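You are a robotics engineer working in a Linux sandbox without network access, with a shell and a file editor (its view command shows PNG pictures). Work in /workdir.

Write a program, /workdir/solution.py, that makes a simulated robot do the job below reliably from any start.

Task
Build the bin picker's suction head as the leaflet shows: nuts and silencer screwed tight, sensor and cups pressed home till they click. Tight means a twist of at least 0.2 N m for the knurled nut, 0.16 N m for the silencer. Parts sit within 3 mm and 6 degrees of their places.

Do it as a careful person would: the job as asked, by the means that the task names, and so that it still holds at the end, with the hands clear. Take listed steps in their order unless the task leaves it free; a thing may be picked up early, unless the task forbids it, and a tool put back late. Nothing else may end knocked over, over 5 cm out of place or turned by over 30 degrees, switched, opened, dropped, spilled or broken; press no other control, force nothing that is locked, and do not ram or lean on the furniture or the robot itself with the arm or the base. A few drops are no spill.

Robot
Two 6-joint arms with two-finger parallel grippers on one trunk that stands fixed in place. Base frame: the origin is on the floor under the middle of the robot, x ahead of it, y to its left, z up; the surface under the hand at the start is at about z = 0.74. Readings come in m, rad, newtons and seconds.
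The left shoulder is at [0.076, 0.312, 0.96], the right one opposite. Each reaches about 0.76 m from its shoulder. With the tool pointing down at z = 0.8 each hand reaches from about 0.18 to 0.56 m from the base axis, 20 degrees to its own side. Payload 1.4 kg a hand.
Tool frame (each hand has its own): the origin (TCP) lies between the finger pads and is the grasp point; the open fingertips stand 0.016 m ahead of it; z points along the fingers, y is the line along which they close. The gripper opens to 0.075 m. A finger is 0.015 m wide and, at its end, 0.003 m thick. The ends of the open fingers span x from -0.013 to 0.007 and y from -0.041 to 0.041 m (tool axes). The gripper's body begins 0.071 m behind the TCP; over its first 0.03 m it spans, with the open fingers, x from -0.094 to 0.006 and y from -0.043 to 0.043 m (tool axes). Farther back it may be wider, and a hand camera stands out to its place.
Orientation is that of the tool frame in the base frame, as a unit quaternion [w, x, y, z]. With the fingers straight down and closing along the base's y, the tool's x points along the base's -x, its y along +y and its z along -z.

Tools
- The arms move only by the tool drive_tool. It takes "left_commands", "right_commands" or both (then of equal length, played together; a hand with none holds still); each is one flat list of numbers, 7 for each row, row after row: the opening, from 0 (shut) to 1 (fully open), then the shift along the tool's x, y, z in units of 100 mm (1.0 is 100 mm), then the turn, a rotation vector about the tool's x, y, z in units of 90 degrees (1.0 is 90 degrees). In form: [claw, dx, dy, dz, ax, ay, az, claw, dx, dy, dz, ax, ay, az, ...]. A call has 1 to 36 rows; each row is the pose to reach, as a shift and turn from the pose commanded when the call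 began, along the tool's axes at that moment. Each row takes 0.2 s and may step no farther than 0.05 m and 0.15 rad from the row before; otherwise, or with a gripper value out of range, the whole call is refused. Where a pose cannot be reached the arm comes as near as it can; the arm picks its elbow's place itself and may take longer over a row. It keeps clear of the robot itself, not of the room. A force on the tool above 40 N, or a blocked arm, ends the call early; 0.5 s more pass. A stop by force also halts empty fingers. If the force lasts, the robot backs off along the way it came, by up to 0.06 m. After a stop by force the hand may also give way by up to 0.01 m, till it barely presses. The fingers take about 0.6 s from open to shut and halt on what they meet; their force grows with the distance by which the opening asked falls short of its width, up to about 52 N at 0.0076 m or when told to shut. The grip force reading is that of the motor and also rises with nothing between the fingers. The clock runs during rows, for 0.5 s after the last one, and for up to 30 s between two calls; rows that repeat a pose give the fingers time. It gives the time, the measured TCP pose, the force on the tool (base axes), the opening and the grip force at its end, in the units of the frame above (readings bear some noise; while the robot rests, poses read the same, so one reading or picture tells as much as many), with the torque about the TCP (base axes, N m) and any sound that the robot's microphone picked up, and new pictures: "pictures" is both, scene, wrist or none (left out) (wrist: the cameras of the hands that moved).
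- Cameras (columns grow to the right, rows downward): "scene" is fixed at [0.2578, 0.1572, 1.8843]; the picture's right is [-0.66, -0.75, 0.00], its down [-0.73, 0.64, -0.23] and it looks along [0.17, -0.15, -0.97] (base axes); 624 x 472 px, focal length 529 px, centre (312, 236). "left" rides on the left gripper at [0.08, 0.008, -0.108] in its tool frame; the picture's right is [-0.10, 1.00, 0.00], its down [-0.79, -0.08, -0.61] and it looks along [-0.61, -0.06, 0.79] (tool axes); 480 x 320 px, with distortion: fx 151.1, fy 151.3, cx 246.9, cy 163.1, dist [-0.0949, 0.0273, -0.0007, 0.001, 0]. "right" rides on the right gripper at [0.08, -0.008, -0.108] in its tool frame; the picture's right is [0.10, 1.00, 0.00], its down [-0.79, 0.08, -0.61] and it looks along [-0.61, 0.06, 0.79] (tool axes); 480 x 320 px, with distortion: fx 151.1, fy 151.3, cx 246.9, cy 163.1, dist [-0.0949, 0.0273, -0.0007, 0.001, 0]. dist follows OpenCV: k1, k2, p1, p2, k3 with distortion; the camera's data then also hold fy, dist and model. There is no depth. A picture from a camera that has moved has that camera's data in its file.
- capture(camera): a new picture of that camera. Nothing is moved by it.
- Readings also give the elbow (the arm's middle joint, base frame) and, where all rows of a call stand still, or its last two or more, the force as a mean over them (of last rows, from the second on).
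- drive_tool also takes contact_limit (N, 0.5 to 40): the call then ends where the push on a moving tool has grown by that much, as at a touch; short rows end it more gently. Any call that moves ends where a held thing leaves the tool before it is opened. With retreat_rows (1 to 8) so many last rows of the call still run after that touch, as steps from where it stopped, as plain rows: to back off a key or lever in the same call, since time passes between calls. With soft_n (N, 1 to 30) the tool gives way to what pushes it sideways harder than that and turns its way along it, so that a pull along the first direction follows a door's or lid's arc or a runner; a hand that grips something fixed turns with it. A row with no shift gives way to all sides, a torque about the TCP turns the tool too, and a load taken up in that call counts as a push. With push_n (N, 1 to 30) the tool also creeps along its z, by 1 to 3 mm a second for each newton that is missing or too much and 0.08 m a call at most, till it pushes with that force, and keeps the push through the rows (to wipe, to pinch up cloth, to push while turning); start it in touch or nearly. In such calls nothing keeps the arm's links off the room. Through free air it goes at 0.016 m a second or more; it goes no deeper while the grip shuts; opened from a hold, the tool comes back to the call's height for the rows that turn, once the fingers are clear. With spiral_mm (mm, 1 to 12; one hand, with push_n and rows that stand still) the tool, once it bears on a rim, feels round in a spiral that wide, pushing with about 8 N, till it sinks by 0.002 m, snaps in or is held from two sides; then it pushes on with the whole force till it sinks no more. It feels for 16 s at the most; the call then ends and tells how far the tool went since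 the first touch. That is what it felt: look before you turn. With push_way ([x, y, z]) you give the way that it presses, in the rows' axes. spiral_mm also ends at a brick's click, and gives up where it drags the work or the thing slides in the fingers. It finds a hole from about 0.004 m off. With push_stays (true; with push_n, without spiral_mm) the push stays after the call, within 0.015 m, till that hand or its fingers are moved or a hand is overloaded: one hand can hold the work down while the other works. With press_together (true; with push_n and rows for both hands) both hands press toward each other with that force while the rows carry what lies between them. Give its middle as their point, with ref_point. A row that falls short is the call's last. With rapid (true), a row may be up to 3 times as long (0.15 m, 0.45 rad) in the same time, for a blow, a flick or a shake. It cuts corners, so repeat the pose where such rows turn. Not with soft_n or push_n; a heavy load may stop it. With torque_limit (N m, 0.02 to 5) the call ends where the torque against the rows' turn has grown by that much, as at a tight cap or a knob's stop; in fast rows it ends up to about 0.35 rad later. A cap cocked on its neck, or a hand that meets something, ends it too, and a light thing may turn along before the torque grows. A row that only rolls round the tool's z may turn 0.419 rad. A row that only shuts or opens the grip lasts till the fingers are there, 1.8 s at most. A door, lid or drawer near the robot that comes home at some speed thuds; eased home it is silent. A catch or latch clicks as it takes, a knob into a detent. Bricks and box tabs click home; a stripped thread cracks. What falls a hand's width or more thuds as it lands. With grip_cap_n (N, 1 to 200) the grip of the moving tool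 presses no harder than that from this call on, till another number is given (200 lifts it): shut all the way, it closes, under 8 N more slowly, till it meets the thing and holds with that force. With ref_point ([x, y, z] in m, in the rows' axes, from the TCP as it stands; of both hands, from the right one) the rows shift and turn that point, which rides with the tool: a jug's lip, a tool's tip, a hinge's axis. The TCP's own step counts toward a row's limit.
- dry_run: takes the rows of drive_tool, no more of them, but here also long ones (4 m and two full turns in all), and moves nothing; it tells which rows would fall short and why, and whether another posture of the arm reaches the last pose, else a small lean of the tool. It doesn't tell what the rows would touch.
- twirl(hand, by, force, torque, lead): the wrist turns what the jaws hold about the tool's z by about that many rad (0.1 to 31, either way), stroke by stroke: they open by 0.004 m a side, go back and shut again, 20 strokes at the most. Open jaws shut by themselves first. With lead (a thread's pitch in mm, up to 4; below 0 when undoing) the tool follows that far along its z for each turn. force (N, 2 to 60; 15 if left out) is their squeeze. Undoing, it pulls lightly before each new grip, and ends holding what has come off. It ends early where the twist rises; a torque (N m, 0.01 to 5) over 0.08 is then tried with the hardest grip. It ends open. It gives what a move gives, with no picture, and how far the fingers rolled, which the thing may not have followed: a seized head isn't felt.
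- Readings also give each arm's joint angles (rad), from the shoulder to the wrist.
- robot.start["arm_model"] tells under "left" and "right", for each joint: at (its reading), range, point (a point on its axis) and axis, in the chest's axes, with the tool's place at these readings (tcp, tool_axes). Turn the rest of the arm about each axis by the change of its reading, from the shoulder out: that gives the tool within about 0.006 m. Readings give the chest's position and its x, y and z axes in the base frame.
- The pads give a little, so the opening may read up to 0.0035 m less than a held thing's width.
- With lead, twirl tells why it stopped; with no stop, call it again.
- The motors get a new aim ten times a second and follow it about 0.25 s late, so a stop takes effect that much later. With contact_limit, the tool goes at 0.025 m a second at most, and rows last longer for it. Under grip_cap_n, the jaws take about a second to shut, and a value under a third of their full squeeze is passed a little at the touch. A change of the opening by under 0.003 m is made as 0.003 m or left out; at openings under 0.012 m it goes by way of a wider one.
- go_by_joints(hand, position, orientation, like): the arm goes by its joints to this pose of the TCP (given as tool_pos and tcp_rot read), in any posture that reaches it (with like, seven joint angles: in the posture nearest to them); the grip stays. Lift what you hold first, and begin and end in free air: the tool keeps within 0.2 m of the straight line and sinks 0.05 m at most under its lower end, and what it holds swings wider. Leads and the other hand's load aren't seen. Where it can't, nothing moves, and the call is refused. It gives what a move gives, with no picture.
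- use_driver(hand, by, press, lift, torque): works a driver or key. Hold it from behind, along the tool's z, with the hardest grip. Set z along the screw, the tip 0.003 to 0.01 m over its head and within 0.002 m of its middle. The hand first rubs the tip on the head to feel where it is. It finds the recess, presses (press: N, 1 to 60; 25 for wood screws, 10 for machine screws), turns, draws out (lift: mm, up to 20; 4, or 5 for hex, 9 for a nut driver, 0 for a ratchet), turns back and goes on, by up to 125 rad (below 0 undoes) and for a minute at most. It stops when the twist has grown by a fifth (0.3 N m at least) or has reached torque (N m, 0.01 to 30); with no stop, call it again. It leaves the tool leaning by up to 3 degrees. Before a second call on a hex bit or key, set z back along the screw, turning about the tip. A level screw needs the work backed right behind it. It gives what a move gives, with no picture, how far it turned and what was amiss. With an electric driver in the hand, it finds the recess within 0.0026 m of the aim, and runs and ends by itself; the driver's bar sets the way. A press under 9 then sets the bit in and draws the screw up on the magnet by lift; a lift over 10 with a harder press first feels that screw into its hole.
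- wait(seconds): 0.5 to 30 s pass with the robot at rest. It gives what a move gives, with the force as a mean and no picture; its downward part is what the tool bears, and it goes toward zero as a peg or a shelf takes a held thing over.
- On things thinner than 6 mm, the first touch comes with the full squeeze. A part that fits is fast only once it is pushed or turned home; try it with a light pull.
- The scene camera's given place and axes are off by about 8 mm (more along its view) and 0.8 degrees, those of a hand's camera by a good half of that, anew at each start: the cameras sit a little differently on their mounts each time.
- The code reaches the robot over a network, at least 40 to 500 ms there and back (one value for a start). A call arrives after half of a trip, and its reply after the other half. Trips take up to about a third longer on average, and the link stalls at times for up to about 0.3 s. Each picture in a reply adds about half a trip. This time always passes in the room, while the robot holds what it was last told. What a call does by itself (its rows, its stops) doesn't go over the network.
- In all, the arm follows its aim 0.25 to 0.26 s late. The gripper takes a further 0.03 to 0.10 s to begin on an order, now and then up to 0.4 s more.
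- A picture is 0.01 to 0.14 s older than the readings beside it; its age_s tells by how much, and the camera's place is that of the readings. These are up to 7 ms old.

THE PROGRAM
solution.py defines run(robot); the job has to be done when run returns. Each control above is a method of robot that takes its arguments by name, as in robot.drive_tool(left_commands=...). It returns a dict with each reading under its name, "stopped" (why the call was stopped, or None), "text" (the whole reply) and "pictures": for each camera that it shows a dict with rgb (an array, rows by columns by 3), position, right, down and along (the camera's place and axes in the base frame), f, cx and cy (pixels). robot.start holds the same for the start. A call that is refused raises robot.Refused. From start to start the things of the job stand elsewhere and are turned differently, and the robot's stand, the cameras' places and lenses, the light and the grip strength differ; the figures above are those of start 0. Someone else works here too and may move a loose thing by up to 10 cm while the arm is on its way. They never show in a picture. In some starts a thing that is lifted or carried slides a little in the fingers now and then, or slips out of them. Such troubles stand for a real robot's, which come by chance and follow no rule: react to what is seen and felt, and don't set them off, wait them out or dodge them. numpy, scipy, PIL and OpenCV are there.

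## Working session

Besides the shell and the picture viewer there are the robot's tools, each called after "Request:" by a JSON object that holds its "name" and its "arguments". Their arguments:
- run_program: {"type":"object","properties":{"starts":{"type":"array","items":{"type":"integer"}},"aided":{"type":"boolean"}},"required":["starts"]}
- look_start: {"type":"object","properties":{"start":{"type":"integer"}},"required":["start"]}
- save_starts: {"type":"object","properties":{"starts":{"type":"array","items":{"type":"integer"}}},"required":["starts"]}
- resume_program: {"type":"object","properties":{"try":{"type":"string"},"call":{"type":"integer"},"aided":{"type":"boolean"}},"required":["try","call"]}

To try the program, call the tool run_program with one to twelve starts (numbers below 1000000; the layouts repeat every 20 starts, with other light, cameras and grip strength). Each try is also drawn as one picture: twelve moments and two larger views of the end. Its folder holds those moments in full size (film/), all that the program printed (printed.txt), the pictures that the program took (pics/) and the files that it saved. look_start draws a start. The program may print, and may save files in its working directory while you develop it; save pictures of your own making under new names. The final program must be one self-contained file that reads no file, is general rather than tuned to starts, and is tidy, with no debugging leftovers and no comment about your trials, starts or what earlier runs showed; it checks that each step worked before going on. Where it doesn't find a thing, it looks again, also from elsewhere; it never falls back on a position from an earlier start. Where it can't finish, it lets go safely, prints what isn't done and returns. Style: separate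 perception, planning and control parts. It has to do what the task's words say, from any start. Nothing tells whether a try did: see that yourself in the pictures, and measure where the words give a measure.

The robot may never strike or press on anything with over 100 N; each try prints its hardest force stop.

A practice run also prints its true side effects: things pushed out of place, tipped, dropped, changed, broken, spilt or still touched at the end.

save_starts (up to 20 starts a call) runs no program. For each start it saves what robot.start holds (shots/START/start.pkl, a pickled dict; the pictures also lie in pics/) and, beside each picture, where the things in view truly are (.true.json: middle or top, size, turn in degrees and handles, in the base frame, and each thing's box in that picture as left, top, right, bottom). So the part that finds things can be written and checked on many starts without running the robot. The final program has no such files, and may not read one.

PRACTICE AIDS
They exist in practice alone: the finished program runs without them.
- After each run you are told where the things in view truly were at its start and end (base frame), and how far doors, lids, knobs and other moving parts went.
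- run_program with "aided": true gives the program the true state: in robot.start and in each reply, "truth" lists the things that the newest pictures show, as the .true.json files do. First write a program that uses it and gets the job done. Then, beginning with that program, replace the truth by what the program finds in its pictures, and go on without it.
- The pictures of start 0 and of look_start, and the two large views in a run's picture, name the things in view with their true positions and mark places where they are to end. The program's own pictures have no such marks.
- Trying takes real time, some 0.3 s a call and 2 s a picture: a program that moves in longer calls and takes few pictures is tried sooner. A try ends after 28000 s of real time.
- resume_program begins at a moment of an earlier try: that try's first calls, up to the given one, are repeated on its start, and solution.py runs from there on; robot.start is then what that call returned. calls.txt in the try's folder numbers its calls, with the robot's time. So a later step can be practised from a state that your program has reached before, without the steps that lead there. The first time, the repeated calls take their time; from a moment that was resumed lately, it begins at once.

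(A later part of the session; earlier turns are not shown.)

Request:
{"name": "run_program", "arguments": {"starts": [10], "aided": true}}

```text
start 10: the program ran to its end; ended at 168 s after 59 calls; force stops 0; side effects: none; picture: runs/007_start10/film.png
truly, at the start (base frame, m): filter cartridge middle [0.476, -0.18, 0.757], turned -90.0 degrees; filter cartridge middle [0.476, -0.264, 0.757], turned -90.0 degrees; filter cartridge middle [0.476, -0.306, 0.757], turned -90.0 degrees; filter cartridge middle [0.476, -0.39, 0.757], turned -90.0 degrees; ejector nozzle middle [0.476, -0.222, 0.764], turned -90.0 degrees; gasket middle [0.581, -0.305, 0.756], turned -90.0 degrees; cup plate middle [0.581, 0.405, 0.769], turned -90.0 degrees; knurled nut middle [0.41, 0.049, 0.748], turned -75.0 degrees; knurled nut middle [0.492, 0.157, 0.748], turned -123.0 degrees; silencer middle [0.478, -0.027, 0.758], turned -58.0 degrees; proximity sensor middle [0.476, -0.348, 0.766], turned -90.0 degrees; large suction cup middle [0.476, 0.478, 0.763], turned -90.0 degrees; small suction cup middle [0.476, 0.416, 0.763], turned -90.0 degrees; small suction cup middle [0.476, 0.292, 0.763], turned -90.0 degrees; large suction cup middle [0.476, 0.354, 0.763], turned -90.0 degrees
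truly, at the end (base frame, m): filter cartridge middle [0.565, 0.109, 0.801], turned -66.0 degrees; filter cartridge middle [0.565, 0.069, 0.801], turned -59.0 degrees; filter cartridge middle [0.565, 0.029, 0.801], turned -56.0 degrees; filter cartridge middle [0.566, -0.011, 0.801], turned -48.0 degrees; ejector nozzle middle [0.565, 0.21, 0.808], turned -28.0 degrees; gasket middle [0.581, -0.305, 0.756], turned -90.0 degrees; cup plate middle [0.581, 0.405, 0.769], turned -90.0 degrees; knurled nut middle [0.41, 0.049, 0.748], turned -75.0 degrees; knurled nut middle [0.492, 0.157, 0.748], turned -123.0 degrees; silencer middle [0.478, -0.027, 0.758], turned -58.0 degrees; proximity sensor middle [0.476, -0.348, 0.766], turned -90.0 degrees; large suction cup middle [0.476, 0.478, 0.763], turned -90.0 degrees; small suction cup middle [0.476, 0.416, 0.763], turned -90.0 degrees; small suction cup middle [0.476, 0.292, 0.763], turned -90.0 degrees; large suction cup middle [0.476, 0.354, 0.763], turned -90.0 degrees; leaflet middle [0.762, 0.02, 0.873], turned -97.0 degrees
-0.0] TRUE=[565  69 824] 0/-59 e-t=[0.8 0.3 -0.6]
[44] r enter q=0.85 sur=[0.7 0.1 0.4]  w=16.6 F=[-2.0 -1.0 1.0] Mz=0.02 off=[0.2 -0.6 -10.0] [-0.3 0.3 -0.0] TRUE=[565  69 802] 1/-59 e-t=[0.9 0.1 -0.1]
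[45] r release q=0.83 sur=[0.1 -0.5 -0.5]  w=25.6 F=[0.1 1.1 -0.4] Mz=-0.03 off=[0.6 0.5 2.5] [0.2 -0.1 0.3]
[46] r go q=1.00 sur=[0.0 -0.9 0.7]  w=30.7 F=[0.5 -0.1 0.6] Mz=-0.01 off=[-0.5 -0.2 -0.4] [-0.0 -0.3 0.1]
[47] r settle q=0.95 sur=[-0.2 -0.3 -0.1]  w=30.7 F=[-0.2 -0.3 2.4] Mz=-0.01 off=[-0.3 -0.7 -0.7] [0.2 -0.1 0.4]
[48] r pick q=0.94 sur=[0.1 -0.3 -0.2]  w=16.6 F=[0.2 -0.0 0.3] Mz=0.00
[49] r go q=0.81 sur=[-1.5 -0.2 1.1]  w=16.6 F=[-10.5 -6.2 -1.0] Mz=0.06 off=[-1.7 0.5 -0.9] [-0.1 0.1 -0.0] TRUE=[564  31 836] 0/-56 e-t=[0.1 -0.7 0.1]
[50] r settle q=0.81 sur=[0.6 -1.8 -0.4]  w=16.6 F=[5.9 4.2 1.0] Mz=0.03 off=[0.6 -0.8 -1.2] [-0.2 0.0 -0.0] TRUE=[567  29 822] 0/-57 e-t=[-0.6 -0.1 0.8]
[51] r enter q=0.79 sur=[0.4 0.3 0.1]  w=16.6 F=[-1.7 -1.5 1.0] Mz=-0.01 off=[-0.6 -0.9 -9.0] [-0.3 0.6 -0.1] TRUE=[565  29 803] 0/-56 e-t=[0.0 -0.3 -0.0]
[52] r release q=0.69 sur=[-1.0 0.1 -0.6]  w=25.6 F=[0.5 1.0 -0.7] Mz=0.01 off=[-0.7 0.2 -0.8] [-0.3 0.4 0.1]
[53] r go q=0.97 sur=[-1.5 -3.2 0.9]  w=30.7 F=[0.0 -0.9 0.7] Mz=0.05 off=[-1.6 -3.3 0.5] [0.1 -0.6 -0.3]
[54] r settle q=0.95 sur=[-0.2 -0.7 0.3]  w=30.7 F=[-1.2 -0.6 0.5] Mz=0.00 off=[0.7 -0.1 0.7] [0.2 0.1 -0.1]
[55] r pick q=0.95 sur=[-0.2 0.0 -0.1]  w=16.6 F=[-0.1 -0.5 0.4] Mz=0.04
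[56] r go q=0.79 sur=[-1.1 0.3 -0.1]  w=16.6 F=[-2.5 -1.5 -0.6] Mz=0.03 off=[-0.9 0.5 1.1] [0.1 0.0 0.2] TRUE=[564 -10 838] 0/-48 e-t=[0.9 0.3 0.2]
[57] r settle q=0.76 sur=[0.1 0.2 -0.1]  w=16.6 F=[0.0 0.7 0.8] Mz=-0.02 off=[0.3 0.8 0.5] [0.1 0.1 0.1] TRUE=[565 -10 824] 0/-48 e-t=[1.1 0.6 0.5]
[58] r enter q=0.74 sur=[0.2 0.1 0.4]  w=16.6 F=[0.0 0.3 0.7] Mz=0.01 off=[-0.1 -0.3 -8.5] [-0.1 0.2 -0.0] TRUE=[565 -11 803] 0/-48 e-t=[0.6 0.5 0.4]
[59] r release q=0.79 sur=[-0.1 -1.1 -0.1]  w=25.6 F=[1.7 1.0 -1.1] Mz=-0.01 off=[-1.3 -1.8 -5.1] [-0.4 0.4 0.1]
Traceback (most recent call last):
  File "solution.py", line 1044, in run
    try: exp(robot)
         ~~~^^^^^^^
  File "solution.py", line 1058, in exp
    checkpoint(job,'filters')
    ~~~~~~~~~~^^^^^^^^^^^^^^^
  File "solution.py", line 1023, in checkpoint
    pickle.dump((job,r.n),open(f'state_{name}.pkl','wb'))
    ~~~~~~~~~~~^^^^^^^^^^^^^^^^^^^^^^^^^^^^^^^^^^^^^^^^^^
_pickle.PicklingError: Can't pickle <class '<run_path>.Job'>: import of module '<run_path>' failed
```

```bash
cd /workdir; cut -c1-230 runs/007*/printed.txt
```

```text
[1] l truth_job q=0.97 sur=[0.5 0.5 1.1]  w=75.0 F=[0.4 -0.6 0.9] Mz=0.04 off=[2.7 1.8 1.8] [0.3 0.9 0.1]
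[2] l go w=75.0 F=[1.8 0.3 0.4] Mz=0.01 off=[-0.5 0.8 -0.5] [0.2 0.3 -0.0]
[3] r truth_job q=0.80 sur=[0.7 0.7 4.6]  w=75.0 F=[0.9 -0.1 1.1] Mz=0.03 off=[1.5 0.6 3.4] [0.8 -2.9 3.5]
[4] r go q=0.87 sur=[-2.2 -0.4 -3.8]  w=26.0 F=[-0.4 0.6 1.5] Mz=-0.07 off=[-2.8 -0.4 -3.7] [0.2 0.2 0.0]
[5] r settle q=0.87 sur=[-0.3 -0.6 -0.2]  w=26.0 F=[1.1 0.2 0.1] Mz=-0.01 off=[-1.3 -0.1 -0.5] [0.2 0.2 0.0]
[6] r pick q=0.86 sur=[0.0 -0.3 -0.2]  w=12.0 F=[0.8 0.2 0.4] Mz=-0.03
[7] r go q=0.96 sur=[-3.3 4.1 -2.4]  w=12.0 F=[1.2 0.6 0.3] Mz=0.01 off=[-3.8 4.2 -2.2] [-0.6 0.3 -0.2] TRUE=[397 -57 772] 0/-65 e-t=[-0.9 0.9 0.8]
[8] r set_down w=12.0 F=[0.2 0.0 2.1] Mz=-0.03 off=[-1.3 0.8 2.4] [-0.1 0.3 -0.1]
[9] r release q=0.95 sur=[1.5 -1.5 -1.3] nozzle:0.27 w=31.9 F=[0.8 -0.8 -0.3] Mz=-0.02 off=[2.5 -1.8 2.5] [0.2 -0.6 -0.1] TRUE=[400 -62 760] 0/-65 e-t=[0.0 2.0 0.0]
[10] r go w=31.9 F=[0.8 -0.9 1.1] Mz=0.02 off=[0.9 0.3 0.6] [0.2 -0.1 0.1]
[11] l go q=0.96 sur=[-0.0 3.2 -3.0] nozzle:0.09 w=26.0 F=[-0.8 -0.8 0.4] Mz=0.02 off=[-3.2 3.4 -3.0] [0.3 -0.5 -0.2] TRUE=[400 -62 760] 0/-65 e-t=[0.0 2.0 0.0]
[12] l settle q=0.93 sur=[1.2 1.0 -0.2] nozzle:0.05 w=26.0 F=[-1.9 1.4 -0.4] Mz=-0.04 off=[0.7 -0.4 0.2] [-0.1 -0.1 0.0] TRUE=[400 -62 760] 0/-65 e-t=[0.0 2.0 0.0]
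[13] l pick q=0.95 sur=[0.3 -0.0 -0.7] nozzle:0.12 w=11.7 F=[-0.2 -0.3 0.6] Mz=0.00 TRUE=[401 -62 760] 1/-65 e-t=[-1.0 2.0 0.0]
[14] l go q=0.95 sur=[0.9 -0.7 1.7]  w=11.7 F=[-11.7 2.2 -2.8] Mz=0.07 off=[-0.3 -0.8 -0.4] [-0.2 0.3 0.3] TRUE=[567 208 850] 1/-29 e-t=[-1.7 0.9 1.2]
[15] l settle q=0.95 sur=[-0.6 -0.7 -0.2]  w=11.7 F=[1.5 0.0 -0.4] Mz=0.04 off=[-1.7 -0.3 -1.6] [-0.1 0.3 0.1] TRUE=[566 209 836] 0/-29 e-t=[-2.0 0.5 1.0]
[16] l settle q=0.95 sur=[0.4 -0.5 0.1]  w=11.7 F=[-1.3 0.8 -0.1] Mz=0.01 off=[-0.3 -0.5 1.2] [-0.1 0.2 -0.1] TRUE=[568 209 838] 0/-29 e-t=[-2.6 0.3 1.8]
[17] l enter q=0.95 sur=[-0.3 -0.6 0.9]  w=11.7 F=[9.3 -1.4 6.2] Mz=0.02 off=[-0.6 -0.5 7.4] [-0.3 -0.5 0.2] TRUE=[568 209 832] 1/-29 e-t=[-2.5 0.1 1.0]
[18] l enter q=0.93 sur=[0.2 0.3 0.1]  w=11.7 F=[2.4 -0.3 5.4] Mz=0.00 off=[1.5 -0.4 7.4] [-0.4 -0.8 0.2] TRUE=[570 209 832] 1/-28 e-t=[-2.3 0.2 1.0]
[19] l enter w=11.8 F=[-1.8 0.5 -1.2] Mz=-0.01 off=[0.2 -0.4 2.2] [-0.2 0.1 0.0]
[20] l settle q=0.94 sur=[-0.1 -1.0 -0.8]  w=11.8 F=[-2.3 0.9 -0.8] Mz=-0.05 off=[-1.6 -1.1 -2.6] [-0.0 0.2 -0.0] TRUE=[566 208 835] 0/-29 e-t=[-1.9 0.7 1.0]
[21] l settle q=0.95 sur=[-0.6 -0.7 -0.2]  w=11.8 F=[2.2 -0.5 -0.7] Mz=0.00 off=[-1.2 -1.1 -0.7] [-0.0 0.2 0.0] TRUE=[567 208 837] 0/-29 e-t=[-2.5 0.7 0.9]
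[22] l settle q=0.96 sur=[0.2 -0.4 0.2]  w=11.8 F=[-4.0 0.5 -1.6] Mz=0.00 off=[-0.2 -1.1 0.4] [-0.1 0.0 -0.1] TRUE=[568 208 838] 0/-29 e-t=[-2.4 0.6 1.0]
[23] l enter q=0.93 sur=[0.4 -0.2 0.9]  w=11.8 F=[-1.5 0.5 5.3] Mz=0.03 off=[0.1 -1.3 7.4] [-0.2 -0.6 -0.0] TRUE=[568 208 832] 1/-29 e-t=[-1.8 0.4 1.0]
[24] l enter q=0.93 sur=[0.1 0.7 -0.1]  w=11.8 F=[-3.2 0.7 4.2] Mz=-0.05 off=[1.2 -0.5 7.4] [-0.1 -0.8 0.0] TRUE=[570 209 832] 1/-29 e-t=[-2.6 0.3 1.0]
[25] l enter w=11.8 F=[-6.3 0.8 -2.2] Mz=0.06 off=[-0.6 -0.3 2.6] [-0.3 0.1 -0.1]
[26] l settle q=0.93 sur=[-0.2 -0.4 0.2]  w=11.7 F=[-12.0 1.8 -1.2] Mz=0.01 off=[-1.0 -0.1 -0.9] [0.1 0.1 0.1] TRUE=[567 209 836] 0/-28 e-t=[-2.2 0.8 1.7]
[27] l enter q=0.92 sur=[0.2 -0.0 -0.7]  w=11.8 F=[-4.5 0.9 -1.7] Mz=0.01 off=[-2.4 0.7 -10.7] [0.2 0.9 0.1] TRUE=[566 210 814] 1/-28 e-t=[-3.0 0.6 0.9]
[28] l exp q=0.92 sur=[-0.2 0.4 -0.2]  w=11.8 F=[0.4 0.5 0.3] Mz=-0.06 off=[-1.5 0.2 -0.5] [0.0 0.5 0.0] TRUE=[566 210 808] 0/-28 e-t=[-2.0 -0.0 1.1]
[29] l release q=0.92 sur=[-0.0 -0.1 -0.6] nozzle:0.36 w=20.8 F=[0.2 0.2 -1.0] Mz=0.01 off=[-0.5 -0.4 -0.0] [-0.1 0.2 -0.1] TRUE=[565 210 808] 0/-28 e-t=[0.8 -0.2 -6.4]
[30] l go w=20.8 F=[1.1 0.8 0.9] Mz=0.03 off=[1.3 0.1 1.1] [-0.1 0.0 0.1]
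[31] r go q=0.95 sur=[-3.0 0.3 6.3]  w=31.9 F=[-0.4 1.6 0.5] Mz=0.03 off=[-6.8 -0.0 4.2] [-0.8 0.4 0.8]
[32] r settle q=0.91 sur=[1.0 -2.1 0.3]  w=31.9 F=[1.1 1.1 -0.1] Mz=0.00 off=[3.6 -2.3 2.2] [0.1 -0.3 -0.1]
[33] r settle q=0.91 sur=[0.3 -1.1 0.3]  w=31.9 F=[0.1 -1.8 -0.5] Mz=0.02 off=[-0.1 -1.6 0.0] [-0.1 0.0 -0.2]
[34] r pick q=0.94 sur=[-0.4 0.4 0.0]  w=16.8 F=[0.0 -0.1 -0.3] Mz=0.01
[35] r go q=0.91 sur=[-2.4 -1.1 2.2]  w=16.8 F=[-6.9 -5.3 -0.4] Mz=-0.06 off=[0.2 -2.0 11.1] [0.2 -1.1 0.2] TRUE=[566 108 849] 2/-66 e-t=[0.4 -0.1 -0.8]
[36] r settle q=0.90 sur=[0.5 -1.4 0.0]  w=16.8 F=[-8.2 -6.6 0.8] Mz=0.03 off=[0.1 -1.2 -0.1] [-0.2 -0.2 0.1] TRUE=[565 108 824] 1/-66 e-t=[0.9 0.5 -0.1]
[37] r enter q=0.83 sur=[0.3 0.6 0.0]  w=16.8 F=[0.6 0.8 1.0] Mz=0.03 off=[0.1 -0.1 -10.0] [-0.3 -0.2 -0.1] TRUE=[565 109 802] 1/-67 e-t=[1.0 0.5 0.0]
[38] r release q=0.84 sur=[-0.6 -0.2 -0.9]  w=25.8 F=[0.8 0.1 -0.5] Mz=0.02 off=[-1.4 -0.6 -3.3] [-0.5 0.6 0.2]
[39] r go q=0.98 sur=[-0.2 -2.4 2.3]  w=30.7 F=[-3.2 -0.5 0.1] Mz=0.02 off=[-2.1 -2.5 0.2] [-0.3 0.2 0.2]
[40] r settle q=0.94 sur=[0.1 -0.3 -0.1]  w=30.7 F=[1.1 -1.1 0.6] Mz=0.05 off=[-0.7 0.1 -0.5] [-0.1 0.4 0.4]
[41] r pick q=0.97 sur=[-0.1 0.8 0.1]  w=16.6 F=[0.5 -0.1 1.1] Mz=0.00
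[42] r go q=0.90 sur=[-0.7 0.7 0.2]  w=16.6 F=[-1.6 -1.3 0.4] Mz=0.00 off=[-1.6 -0.4 -0.6] [-0.2 0.1 0.3] TRUE=[563  69 837] 1/-59 e-t=[1.1 0.4 -0.6]
[43] r settle q=0.91 sur=[0.6 -0.6 0.2]  w=16.6 F=[-1.8 -1.0 1.2] Mz=0.01 off=[-0.0 -0.5 -0.6] [0.0 -0.1 -0.0] TRUE=[565  69 824] 0/-59 e-t=[0.8 0.3 -0.6]
[44] r enter q=0.85 sur=[0.7 0.1 0.4]  w=16.6 F=[-2.0 -1.0 1.0] Mz=0.02 off=[0.2 -0.6 -10.0] [-0.3 0.3 -0.0] TRUE=[565  69 802] 1/-59 e-t=[0.9 0.1 -0.1]
[45] r release q=0.83 sur=[0.1 -0.5 -0.5]  w=25.6 F=[0.1 1.1 -0.4] Mz=-0.03 off=[0.6 0.5 2.5] [0.2 -0.1 0.3]
[46] r go q=1.00 sur=[0.0 -0.9 0.7]  w=30.7 F=[0.5 -0.1 0.6] Mz=-0.01 off=[-0.5 -0.2 -0.4] [-0.0 -0.3 0.1]
[47] r settle q=0.95 sur=[-0.2 -0.3 -0.1]  w=30.7 F=[-0.2 -0.3 2.4] Mz=-0.01 off=[-0.3 -0.7 -0.7] [0.2 -0.1 0.4]
[48] r pick q=0.94 sur=[0.1 -0.3 -0.2]  w=16.6 F=[0.2 -0.0 0.3] Mz=0.00
[49] r go q=0.81 sur=[-1.5 -0.2 1.1]  w=16.6 F=[-10.5 -6.2 -1.0] Mz=0.06 off=[-1.7 0.5 -0.9] [-0.1 0.1 -0.0] TRUE=[564  31 836] 0/-56 e-t=[0.1 -0.7 0.1]
[50] r settle q=0.81 sur=[0.6 -1.8 -0.4]  w=16.6 F=[5.9 4.2 1.0] Mz=0.03 off=[0.6 -0.8 -1.2] [-0.2 0.0 -0.0] TRUE=[567  29 822] 0/-57 e-t=[-0.6 -0.1 0.8]
[51] r enter q=0.79 sur=[0.4 0.3 0.1]  w=16.6 F=[-1.7 -1.5 1.0] Mz=-0.01 off=[-0.6 -0.9 -9.0] [-0.3 0.6 -0.1] TRUE=[565  29 803] 0/-56 e-t=[0.0 -0.3 -0.0]
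[52] r release q=0.69 sur=[-1.0 0.1 -0.6]  w=25.6 F=[0.5 1.0 -0.7] Mz=0.01 off=[-0.7 0.2 -0.8] [-0.3 0.4 0.1]
[53] r go q=0.97 sur=[-1.5 -3.2 0.9]  w=30.7 F=[0.0 -0.9 0.7] Mz=0.05 off=[-1.6 -3.3 0.5] [0.1 -0.6 -0.3]
[54] r settle q=0.95 sur=[-0.2 -0.7 0.3]  w=30.7 F=[-1.2 -0.6 0.5] Mz=0.00 off=[0.7 -0.1 0.7] [0.2 0.1 -0.1]
[55] r pick q=0.95 sur=[-0.2 0.0 -0.1]  w=16.6 F=[-0.1 -0.5 0.4] Mz=0.04
[56] r go q=0.79 sur=[-1.1 0.3 -0.1]  w=16.6 F=[-2.5 -1.5 -0.6] Mz=0.03 off=[-0.9 0.5 1.1] [0.1 0.0 0.2] TRUE=[564 -10 838] 0/-48 e-t=[0.9 0.3 0.2]
[57] r settle q=0.76 sur=[0.1 0.2 -0.1]  w=16.6 F=[0.0 0.7 0.8] Mz=-0.02 off=[0.3 0.8 0.5] [0.1 0.1 0.1] TRUE=[565 -10 824] 0/-48 e-t=[1.1 0.6 0.5]
[58] r enter q=0.74 sur=[0.2 0.1 0.4]  w=16.6 F=[0.0 0.3 0.7] Mz=0.01 off=[-0.1 -0.3 -8.5] [-0.1 0.2 -0.0] TRUE=[565 -11 803] 0/-48 e-t=[0.6 0.5 0.4]
[59] r release q=0.79 sur=[-0.1 -1.1 -0.1]  w=25.6 F=[1.7 1.0 -1.1] Mz=-0.01 off=[-1.3 -1.8 -5.1] [-0.4 0.4 0.1]
Traceback (most recent call last):
  File "solution.py", line 1044, in run
    try: exp(robot)
         ~~~^^^^^^^
  File "solution.py", line 1058, in exp
    checkpoint(job,'filters')
    ~~~~~~~~~~^^^^^^^^^^^^^^^
  File "solution.py", line 1023, in checkpoint
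    pickle.dump((job,r.n),open(f'state_{name}.pkl','wb'))
    ~~~~~~~~~~~^^^^^^^^^^^^^^^^^^^^^^^^^^^^^^^^^^^^^^^^^^
_pickle.PicklingError: Can't pickle <class '<run_path>.Job'>: import of module '<run_path>' failed
```

```bash
cd /workdir && ls && wc -l src/*.py dev/*.py && cat build.py && cat src/a_geometry.py src/b_models.py
```

```text
build.py
crop.py
dev
kin.py
mont.py
pics
runs
sc.py
sheet.py
shots
solution.py
src
start0
tr.py
v
    94 src/a_geometry.py
   205 src/b_models.py
   164 src/c_tracking.py
    47 src/d_bench.py
   150 src/e_planning.py
   142 src/f_control.py
   141 src/g_job.py
    16 dev/an2.py
    23 dev/an3.py
    37 dev/an4.py
    55 dev/ba.py
     9 dev/ba2.py
    37 dev/base0.py
   941 dev/core.py
   103 dev/devlib.py
    46 dev/fing.py
    51 dev/fing2.py
    13 dev/fit0.py
   136 dev/geo.py
    35 dev/kcal.py
    35 dev/kcal2.py
    59 dev/model0.py
    21 dev/x1.py
    34 dev/x2.py
    52 dev/x3.py
    21 dev/x4.py
    10 dev/x5.py
  2677 total
import sys,glob,os
os.chdir('/workdir')
parts=[open(f).read() for f in sorted(glob.glob('src/[a-z]_*.py'))]
core=''.join(parts).rstrip('\n')+'\n'
open('dev/core.py','w').write(core)
tail=''.join('\n\n'+open(f'dev/{t}.py').read() for t in sys.argv[1:])
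open('solution.py','w').write(core+tail)
compile(core+tail,'solution.py','exec');print(len(core.splitlines()),'lines',sys.argv[1:])
"""Builds the bin picker's suction head with two arms, guided by their wrist cameras.

Lengths are in millimetres, angles in radians unless named otherwise, poses are 4 x 4 matrices
in the robot's base frame.
"""
import cv2
import numpy as np
from scipy.spatial import ConvexHull
from scipy.spatial.transform import Rotation

DEG = np.pi / 180
UP = np.array([0.0, 0.0, 1.0])
TABLE = 740.0


class Trouble(Exception):
    """A step did not work."""


# ======================================================================================
# Geometry
# ======================================================================================

def rot(vector):
    return cv2.Rodrigues(np.asarray(vector, float))[0]


def rotvec(matrix):
    return Rotation.from_matrix(matrix).as_rotvec()


def pose(place=(0, 0, 0), axes=np.eye(3)):
    T = np.eye(4)
    T[:3, :3], T[:3, 3] = axes, place
    return T


def inverse(T):
    return pose(-T[:3, :3].T @ T[:3, 3], T[:3, :3].T)


def carry(T, points):
    return np.asarray(points, float) @ T[:3, :3].T + T[:3, 3]


def shifted(T, shift):
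    return pose(T[:3, 3] + shift, T[:3, :3])


def twisted(T, twist, pivot=None):
    """T turned by twist[3:] about the pivot (its own origin by default), then shifted by twist[:3]."""
    pivot = T[:3, 3] if pivot is None else pivot
    R = rot(twist[3:])
    return pose(pivot + R @ (T[:3, 3] - pivot) + twist[:3], R @ T[:3, :3])


def turned(T, angle, pivot):
    """T turned about the vertical through the pivot."""
    return twisted(T, np.r_[0, 0, 0, 0, 0, angle], pivot)


def difference(A, B):
    """The twist that takes B to A."""
    return np.r_[A[:3, 3] - B[:3, 3], rotvec(A[:3, :3] @ B[:3, :3].T)]


def norm(vector):
    return float(np.linalg.norm(vector))


def wrap(angle):
    return (angle + np.pi) % (2 * np.pi) - np.pi


def yaw_of(T):
    return np.arctan2(-T[0, 1], T[1, 1])


def tilt_of(T):
    return np.arccos(np.clip(T[2, 2], -1, 1))


def tool_axes(heading, lean):
    """Fingers down, leaning forward along the heading, with the jaws closing level."""
    return rot(UP * heading) @ rot([0, -lean, 0]) @ np.diag([-1.0, 1.0, -1.0])


def between(A, B, step, turn):
    """Poses along the straight way from A (left out) to B."""
    twist = difference(B, A)
    n = int(max(1, np.ceil(norm(twist[:3]) / step), np.ceil(norm(twist[3:]) / turn)))
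    return [twisted(A, twist * k / n) for k in range(1, n + 1)]


# ======================================================================================
# Shapes of the things. A shape has bounding planes (if it is solid) and yields edges as seen
# from an eye: points, their tangents, outward directions, a tint and whether each one shows.
# A tint is the mix of red, green and blue that is higher inside the edge than outside it.
# ======================================================================================

TINTS = dict(blue=(-1, 0, 1), red=(1, -1.4, 0), white=(0, 0, 1), green=(-1, 1, 0), yellow=(0, 1, -1),
             dark=(-1, 0, 0), brass=(1, 0, -1), hole=(-0.3, -0.5, -0.7), bright=(0.3, 0.4, 0.4),
             grey=(-1, 0, 1))


def circle(n):
    angle = (np.arange(n) + 0.5) * 2 * np.pi / n
    outward = np.c_[np.cos(angle), np.sin(angle), np.zeros(n)]
    return outward, np.cross(UP, outward)


def segment(a, b, outward, tint, n, shows=True):
    way = b - a
    return (a + np.outer((np.arange(n) + 0.5) / n, way), np.tile(way / norm(way), (n, 1)),
            np.tile(outward, (n, 1)), tint, np.full(n, shows))


class Block:
    def __init__(self, low, high, tint=None, crease=None, foot=True):
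        self.low, self.high = np.array(low, float), np.array(high, float)
        self.tint, self.crease, self.foot = tint, crease, foot
        self.planes = np.r_[np.c_[np.eye(3), -self.high], np.c_[-np.eye(3), self.low]]
        self.top = self.high[2]

    def edges(self, eye):
        found, axes = [], np.eye(3)
        for a in range(3 if self.tint else 0):
            b, c = (a + 1) % 3, (a + 2) % 3
            length = self.high[a] - self.low[a]
            for sb, sc in ((-1, -1), (-1, 1), (1, -1), (1, 1)):
                start = self.low.copy()
                start[b] = self.high[b] if sb > 0 else self.low[b]
                start[c] = self.high[c] if sc > 0 else self.low[c]
                faces = int((eye[b] - start[b]) * sb > 0) + int((eye[c] - start[c]) * sc > 0)
                upper = a != 2 and start[2] == self.top
                outward, n = sb * axes[b] + sc * axes[c], int(np.clip(length / 6, 2, 44))
                if faces == 1 and (upper or self.foot):
                    found.append(segment(start, start + length * axes[a], outward, self.tint, n))
                elif faces == 2 and upper and self.crease:
                    found.append(segment(start, start + length * axes[a], outward * [1, 1, -1], self.crease, n))
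        return found


class Round:
    """An upright cylinder or cone."""

    def __init__(self, y, z0, z1, r0, r1=None, tint=None, foot=False, cap=True, n=20):
        self.centre = np.array([0.0, y, 0.0])
        self.z0, self.top, self.r0, self.r1 = z0, z1, r0, r0 if r1 is None else r1
        self.tint, self.foot, self.cap = tint, foot, cap
        self.slope = (self.r0 - self.r1) / (z1 - z0)
        self.outward, self.tangent = circle(n)
        around = circle(16)[0][:, :2]
        sides = np.c_[around, np.full(16, self.slope), -around[:, 1] * y - 0.99 * r0 - self.slope * z0]
        self.planes = np.r_[sides / np.hypot(1, self.slope), [[0, 0, 1, -z1], [0, 0, -1, z0]]]

    def edges(self, eye):
        if not self.tint:
            return []
        eye, found = eye - self.centre, []
        for z, r, up, wanted in ((self.top, self.r1, 1, self.cap), (self.z0, self.r0, -1, self.foot)):
            if wanted:
                rim = self.outward * r + UP * z
                facing = ((eye - rim) * (self.outward + self.slope * UP)).sum(1) > 0
                found.append((rim + self.centre, self.tangent, self.outward + up * UP, self.tint,
                              facing != ((eye[2] - z) * up > 0)))
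        graze = (self.r0 - self.slope * (eye[2] - self.z0)) / max(np.hypot(eye[0], eye[1]), 1e-6)
        for side in (-1, 1) if abs(graze) < 1 else ():
            angle = np.arctan2(eye[1], eye[0]) + side * np.arccos(graze)
            out = np.array([np.cos(angle), np.sin(angle), 0])
            found.append(segment(self.centre + out * self.r0 + UP * self.z0, self.centre + out * self.r1 + UP * self.top,
                                 out, self.tint, int(np.clip((self.top - self.z0) / 2.5, 2, 8))))
        return found


class Ring:
    """A level circle on a face (tint inside, or outside if inward) or round a wall (tint away from wall's sign)."""
    planes = None

    def __init__(self, y, z, r, tint, inward=False, wall=0, n=20):
        self.outward, self.tangent = circle(n)
        self.points = self.outward * r + [0, y, z]
        self.tint, self.inward, self.wall = tint, inward, wall

    def edges(self, eye):
        sight = eye - self.points
        if self.wall:
            facing = (sight * self.outward).sum(1) > 0.25 * np.linalg.norm(sight[:, :2], axis=1)
            return [(self.points, self.tangent, np.tile(UP * self.wall, (len(sight), 1)), self.tint, facing)]
        return [(self.points, self.tangent, -self.outward if self.inward else self.outward, self.tint, sight[:, 2] > 0)]


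class Line:
    planes = None

    def __init__(self, a, b, outward, tint, n):
        self.edge = segment(np.array(a, float), np.array(b, float), outward, tint, n)

    def edges(self, eye):
        return [self.edge]


class Hull:
    def __init__(self, points):
        self.planes = np.unique(np.round(ConvexHull(np.array(points, float)).equations, 6), axis=0)

    def edges(self, eye):
        return []


# Every model has its origin at the middle of its foot and its long side along y.
DECK = 64.0
POCKETS = (-60, -20, 20, 60)
STUDS = (-104, 104)
STUD_TOP = DECK + 34
PORT, PORT_TOP = 160, DECK + 7.6
SOCKET = -160
RACK_SLOTS = (-105, -63, -21, 21, 63, 105)

MODELS = {
    'manifold': [Block((-26.6, -181.7, 34.4), (26.6, 181.7, DECK), 'blue'),
                 *[Ring(y, DECK, 9.3, 'hole') for y in POCKETS], Ring(SOCKET, DECK, 9.1, 'hole'),
                 *[Round(y, DECK, STUD_TOP, 4) for y in STUDS],
                 Round(PORT, DECK, PORT_TOP, 10.7, tint='brass'), Ring(PORT, PORT_TOP, 6.7, 'dark'),
                 Block((-55, -81, 0), (55, 81, 5)), Round(0, 5, 34.4, 30), Block((-8, 181, 40), (8, 206, 57))],
    'rack': [Block((-25.7, -127.6, 0), (25.7, 127.6, 4), 'dark'),
             Block((-15.1, -120, 4), (15.1, 120, 11.9), 'dark', 'bright', foot=False)],
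    'tray': [Block((-25.9, -115.1, 0), (25.9, 115.1, 5.1), 'dark')],
    'gasket': [Block((-27.6, -119.8, 0), (27.6, 119.8, 4), 'red'), *[Ring(y, 4, 10.3, 'red', True) for y in POCKETS],
               *[Ring(y, 4, 4.5, 'red', True, n=12) for y in STUDS]],
    'plate': [Block((-27.9, -120.2, 0), (27.9, 120.2, 16.2), 'white'), *[Ring(y, 16.2, 4.4, 'hole', n=12) for y in STUDS],
              *[Round(y, 19.2, 30, 4, tint='brass', n=8) for y in POCKETS],
              *[Round(y, 16.2, 19.2, 6, tint='brass', foot=True, n=12) for y in POCKETS]],
    'filter': [Round(0, 0, 22.6, 8.9, tint='white', cap=False), Ring(0, 22.6, 8.9, 'white', wall=1),
               Round(0, 22.6, 26, 8.9, tint='dark')],
    'nozzle': [Round(0, 0, 40, 6.3, tint='brass', n=12)],
    'sensor': [Round(0, 0, 36.8, 9), Round(0, 36.8, 44, 9, tint='yellow'), Ring(0, 36.8, 9, 'yellow', wall=-1),
               Ring(0, 44, 5.5, 'yellow', True, n=12)],
    'nut': [Round(0, 0, 4, 9), Round(0, 4.1, 16, 13.5, tint='grey', foot=True), Ring(0, 16, 8.8, 'brass', n=12)],
    'silencer': [Round(0, 0, 36, 15.5, tint='dark', foot=True), Ring(0, 36, 10.8, 'brass')],
    'large cup': [Round(0, 28, 34, 12, 18.1, tint='green'), Round(0, 12, 28, 14), Round(0, 0, 12, 9)],
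    'small cup': [Round(0, 28, 34, 9, 13.6, tint='yellow'), Round(0, 12, 28, 11), Round(0, 0, 12, 9)],
}


class Thing:
    def __init__(self, kind, T, shapes=None):
        self.kind, self.T = kind, T
        self.shapes = MODELS[kind] if shapes is None else shapes
        self.home = None        # the fixture that locates it, if any

    @property
    def place(self):
        return self.T[:3, 3]

    @property
    def height(self):
        return max(shape.top for shape in self.shapes if shape.planes is not None)


# The gripper in its tool frame. A finger's sections: z, back edge's x, thickness.
FINGER = ((16, -5, 3), (-4, -19, 5.6), (-16, -27, 8.4), (-30, -37, 15), (-46, -55, 21), (-66, -92, 23))
FINGER_FRONT = 7.0


def gripper_solids(width, margin=1.5):
    solids = [Block((-96, -47, -200), (8, 47, -60))]
    for side in (-1, 1):
        for sections in (FINGER[:3], FINGER[2:5], FINGER[4:]):
            solids.append(Hull([(x, side * (width / 2 + y), z + margin * (z > 0)) for z, back, thick in sections
                                for x in (back - margin, FINGER_FRONT + margin) for y in (-margin / 2, thick + margin)]))
    return solids


def finger_outline(width):
    """The fingers' edges as their own camera sees them."""
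    lines = []
    for side in (-1, 1):
        outer = [(FINGER_FRONT, side * (width / 2 + y), z)
                 for y, z in ((2.52, 14), (3.95, 6), (5.61, -4), (8.37, -16), (14.73, -30))]
        inner = [(x, side * width / 2, z) for x, z in ((-4.58, 14.5), (-14.29, 4), (-24.66, -12), (-35.82, -30))]
        lines += [Line(a, b, (0, side, 0), 'dark', 5) for a, b in zip(outer, outer[1:])]
        lines += [Line(a, b, (0, -side, 0), 'dark', 5) for a, b in zip(inner, inner[1:])]
        lines.append(Line((6, side * (width / 2 + 0.5), 16), (6, side * (width / 2 + 2), 16), UP, 'dark', 2))
    return lines


def gripper_points(width):
    """Points all over the fingers, the gripper's body and the camera, for clearance checks."""
    z, back, thick = np.array(FINGER[::-1], float).T
    points = []
    for level in (16, 13, 10, 6, 2, -3, -9, -16, -24, -33, -44, -55, -66):
        for x in np.linspace(np.interp(level, z, back), FINGER_FRONT, 4 if level > 0 else 7):
            points += [(x, side * (width / 2 + y), level) for side in (-1, 1) for y in (0, np.interp(level, z, thick))]
    points += [(x, y, level) for x in np.linspace(-94, 8, 8) for y in np.linspace(-45, 45, 7) for level in (-66, -100)]
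    points += [(x, y, level) for x in (30, 50, 65, 80, 96) for y in (-24, -8, 8, 24) for level in (-96 - 10 * (x < 60), -125)]
    return np.array(points, float)
```

```bash
cd /workdir && cat src/c_tracking.py src/d_bench.py
```

```text
# ======================================================================================
# Perception: fitting the models' edges to the pictures
# ======================================================================================

def picture_pose(picture):
    axes = np.array([picture['right'], picture['down'], picture['along']]).T
    return pose(np.array(picture['position']) * 1000, Rotation.from_matrix(axes).as_matrix())


class View:
    """A picture and the pose of its camera; doubt is how far that may be off, as a twist about the pivot."""

    def __init__(self, picture, T, doubt=(0,) * 6, pivot=None, gain=1.0, riders=()):
        self.picture = picture
        self.image = picture['rgb'].astype(np.float32) * np.float32(gain)
        self.T, self.doubt = T, np.array(doubt, float)
        self.pivot = T[:3, 3] if pivot is None else pivot
        self.riders = list(riders)      # solids that move with the camera: (shapes, pose in its frame)

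    @property
    def eye(self):
        return self.T[:3, 3]

    def project(self, points, T=None):
        """Pixels of the points, and which of them lie in the picture."""
        T, lens = self.T if T is None else T, self.picture
        local = (points - T[:3, 3]) @ T[:3, :3]
        x, y = local[:, :2].T / np.maximum(local[:, 2], 0.1)
        r = np.minimum(x * x + y * y, 9)
        k1, k2, p1, p2, k3 = lens.get('dist', np.zeros(5))
        radial = 1 + r * (k1 + r * (k2 + r * k3))
        u = (x * radial + 2 * p1 * x * y + p2 * (r + 2 * x * x)) * lens['f'] + lens['cx']
        v = (y * radial + p1 * (r + 2 * y * y) + 2 * p2 * x * y) * lens.get('fy', lens['f']) + lens['cy']
        rows, columns = self.image.shape[:2]
        return np.c_[u, v], (local[:, 2] > 15) & (r < 4.5) & (u > 3) & (u < columns - 4) & (v > 3) & (v < rows - 4)

    def colours(self, pixels):
        pixels = np.atleast_3d(pixels.T).T.astype(np.float32) if pixels.ndim == 2 else pixels.astype(np.float32)
        return cv2.remap(self.image, pixels[..., 0], pixels[..., 1], cv2.INTER_CUBIC, borderMode=cv2.BORDER_REPLICATE)

    def hidden(self, points, things):
        """Which points lie behind the things or behind what rides with the camera."""
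        behind = np.zeros(len(points), bool)
        length = np.linalg.norm(points - self.eye, axis=1)
        for shapes, T in [(t.shapes, t.T) for t in things] + [(s, self.T @ T) for s, T in self.riders]:
            eye, sight = carry(inverse(T), self.eye), (points - self.eye) @ T[:3, :3]
            for planes in (shape.planes for shape in shapes if shape.planes is not None):
                rate = sight @ planes[:, :3].T
                reach = -(planes[:, :3] @ eye + planes[:, 3] + 0.3) / np.where(np.abs(rate) < 1e-9, 1e-9, rate)
                enter, leave = np.where(rate < 0, reach, 0).max(1), np.where(rate >= 0, reach, 9).min(1)
                behind |= (enter < leave) & (enter < 1 - 1 / length)
        return behind


class Edges:
    """The edge points of some things that a view should show."""

    def __init__(self, view, things, others=()):
        rows = [np.zeros((0, 13))]
        for k, thing in enumerate(things):
            R, eye = thing.T[:3, :3], carry(inverse(thing.T), view.eye)
            for points, tangent, outward, tint, shows in (e for shape in thing.shapes for e in shape.edges(eye)):
                rows.append(np.c_[carry(thing.T, points), tangent @ R.T, outward @ R.T,
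                                  np.tile(np.r_[TINTS[tint], k], (len(points), 1))][shows])
        rows = np.vstack(rows)
        rows = rows[view.project(rows[:, :3])[1]]
        rows = rows[~view.hidden(rows[:, :3], [*things, *others])]
        self.view, self.points, self.tint, self.owner = view, rows[:, :3], rows[:, 9:12], rows[:, 12].astype(int)
        self.pixels = view.project(self.points)[0]
        along = view.project(self.points + 0.1 * rows[:, 3:6])[0] - self.pixels
        out = view.project(self.points + 0.1 * rows[:, 6:9])[0] - self.pixels
        normal = along[:, ::-1] * [1, -1] / (np.linalg.norm(along, axis=1, keepdims=True) + 1e-12)
        self.normal = normal * np.where((normal * out).sum(1) < 0, -1, 1)[:, None]

    def seek(self, reach):
        """How far along each normal the edge lies in the picture (pixels), and how sharp it is there."""
        if not len(self.points):
            return np.zeros(0), np.zeros(0)
        step = 0.25
        s = np.arange(-reach - 1, reach + 1.01, step)
        line = self.pixels[:, None] + s[None, :, None] * self.normal[:, None]
        across = (self.normal[:, ::-1] * [1, -1])[:, None]
        profile = sum((self.view.colours(line + k * across) * self.tint[:, None]).sum(2) for k in (-0.6, 0, 0.6)) / 3
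        fall, s = (profile[:, :-6] - profile[:, 6:]) / (6 * step), s[3:-3]
        peak = (fall[:, 1:-1] >= fall[:, :-2]) & (fall[:, 1:-1] > fall[:, 2:])
        merit = np.where(peak, fall[:, 1:-1], 0) * np.exp(-0.5 * (s[1:-1] / reach) ** 2)
        i, j = np.arange(len(fall)), merit.argmax(1) + 1
        a, b, c = fall[i, j - 1], fall[i, j], fall[i, j + 1]
        return s[j] + step * np.clip(0.5 * (a - c) / np.minimum(a - 2 * b + c, -1e-6), -1, 1), b * (merit.max(1) > 0)

    def gradient(self):
        """Pixels along each normal per millimetre that the point moves."""
        return np.stack([((self.view.project(self.points + 0.1 * axis)[0] - self.pixels) * self.normal).sum(1) / 0.1
                         for axis in np.eye(3)], axis=1)

    def contrast(self, pixels, blur=1.0):
        """Mean evidence (0 to 1) for the edges lying at each of several sets of pixels."""
        step = self.view.colours(pixels - blur * self.normal) - self.view.colours(pixels + blur * self.normal)
        return np.clip((step * self.tint).sum(2) / 40, -0.3, 1).mean(1)


def fit(views, things, doubts, reaches=(5, 3, 2, 1.5), others=()):
    """Moves the cameras, and the things that have a doubt, till the edges match the pictures.

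    Returns, for each thing, how many of its edge points were matched and how many should show.
    """
    movers = list(views) + [thing for thing in things if thing in doubts]
    doubt = np.concatenate([view.doubt for view in views] + [doubts[thing] for thing in movers[len(views):]])
    starts = [mover.T for mover in movers]
    anchors = [carry(inverse(view.T), view.pivot) for view in views] + [np.zeros(3)] * (len(movers) - len(views))
    free = doubt > 0
    for reach in reaches:
        pivots = [carry(mover.T, anchor) for mover, anchor in zip(movers, anchors)]
        slopes, offsets, sharpness, owners = [], [], [], []
        for v, view in enumerate(views):
            edges = Edges(view, things, others)
            pull, slope = edges.gradient(), np.zeros((len(edges.points), len(doubt)))
            for m, mover in enumerate(movers):
                if m == v or m >= len(views):
                    sign = -1.0 if m == v else (edges.owner == things.index(mover))[:, None]
                    slope[:, 6 * m:6 * m + 6] = sign * np.c_[pull, np.cross(edges.points - pivots[m], pull)]
            for store, value in zip((slopes, offsets, sharpness, owners), (slope, *edges.seek(reach), edges.owner)):
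                store.append(value)
        slope, offset, sharp, owner = (np.concatenate(x) for x in (slopes, offsets, sharpness, owners))
        slope = slope[:, free] * doubt[free]
        gone = np.concatenate([np.r_[pivot - carry(start, anchor), difference(mover.T, start)[3:]]
                               for mover, start, anchor, pivot in zip(movers, starts, anchors, pivots)])[free] / doubt[free]
        change, noise = np.zeros(free.sum()), max(0.6, reach / 3)
        for _ in range(8):
            weight = np.clip((sharp - 4) / 14, 0, 1) / noise ** 2 / (1 + ((slope @ change - offset) / (0.6 * noise)) ** 2)
            change = np.linalg.solve((slope.T * weight) @ slope + np.eye(len(change)), (slope.T * weight) @ offset - gone)
        twists = np.zeros(len(doubt))
        twists[free] = change * doubt[free]
        for mover, twist, pivot in zip(movers, twists.reshape(-1, 6), pivots):
            mover.T = twisted(mover.T, twist, pivot)
    matched = (sharp > 5) & (np.abs(slope @ change - offset) < 0.8)
    return {thing: (int(matched[owner == k].sum()), int((owner == k).sum())) for k, thing in enumerate(things)}


def share(support, least=10):
    matched, shown = support
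    return matched / max(shown, least)


def swing_camera(view, things, span):
    """Turns the camera, by up to span, to where the things' edges match best."""
    for span, n in ((span, 6), (span / 5, 2)):
        edges = Edges(view, things)
        if not len(edges.points):
            return
        steps = np.linspace(-span, span, 2 * n + 1)
        options = [view.T @ pose(axes=rot([a, b, c])) for a in steps for b in steps for c in steps[::2]]
        pixels = np.array([view.project(edges.points, T)[0] for T in options])
        view.T = options[int(np.argmax(edges.contrast(pixels, 1 + 15 * span)))]


def fit_mount(pictures, mount, width, gain):
    """The camera's pose on the gripper, from where it shows the fingers."""
    fingers = Thing('fingers', pose(), finger_outline(width))
    views = [View(picture, mount, gain=gain) for picture in pictures]
    fit(views, [fingers], {fingers: (8, 8, 8, 0, 0, 0)}, (10, 8, 5, 3, 2, 1.5))
    return inverse(fingers.T) @ mount


class Bench:
    """All that is known of where the things are."""

    def __init__(self):
        self.things = []

    def all(self, kind):
        return [thing for thing in self.things if thing.kind == kind]

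    def one(self, kind):
        return self.all(kind)[0]

    def around(self, hand, radius=280):
        return [thing for thing in near(self.things, hand.true[:3, 3], radius) if thing is not hand.load]

    def look(self, hand, anchor, loose=None):
        """Finds from its newest picture where the hand is, measured from the anchor.

        The things in loose (with their doubts) are located afresh. Returns how well each thing showed.
        """
        loose = loose or {}
        things = [thing for thing in self.things if thing is anchor or thing in loose or thing in self.around(hand)]
        doubts = {thing: (2, 2, 0, 0, 0, 0.01) for thing in things if anchor not in (thing, thing.home)} | loose
        before = {thing: thing.T for thing in things}
        trained, best = len(hand.drift.looks) > 1, None
        for span in (0, 0.05, 0.12) if trained else (0.1, 0.05, 0):
            view = hand.view((4, 4, 4, 0.02, 0.02, 0.02) if trained and not span else (10, 10, 10, 0.04, 0.04, 0.04))
            if span:
                swing_camera(view, things, span)
            support = fit([view], things, doubts, (8, 5, 3, 2, 1.5) if span else (5, 3, 2, 1.5))
            matched, shown = np.sum(list(support.values()), axis=0)
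            if best is None or matched > best[0]:
                best = matched, matched / max(shown, 60), view, support, {thing: thing.T for thing in loose}
            for thing in things:
                thing.T = before[thing]
            if best[1] > 0.7:
                break
        _, quality, view, support, found = best
        if quality < 0.4:
            raise Trouble(f'the {hand.side} camera does not recognise the {anchor.kind}')
        hand.seen_at(view)
        for thing, T in found.items():
            if share(support[thing]) > 0.4:
                thing.T = T
        return {thing: share(counts) for thing, counts in support.items()}
```

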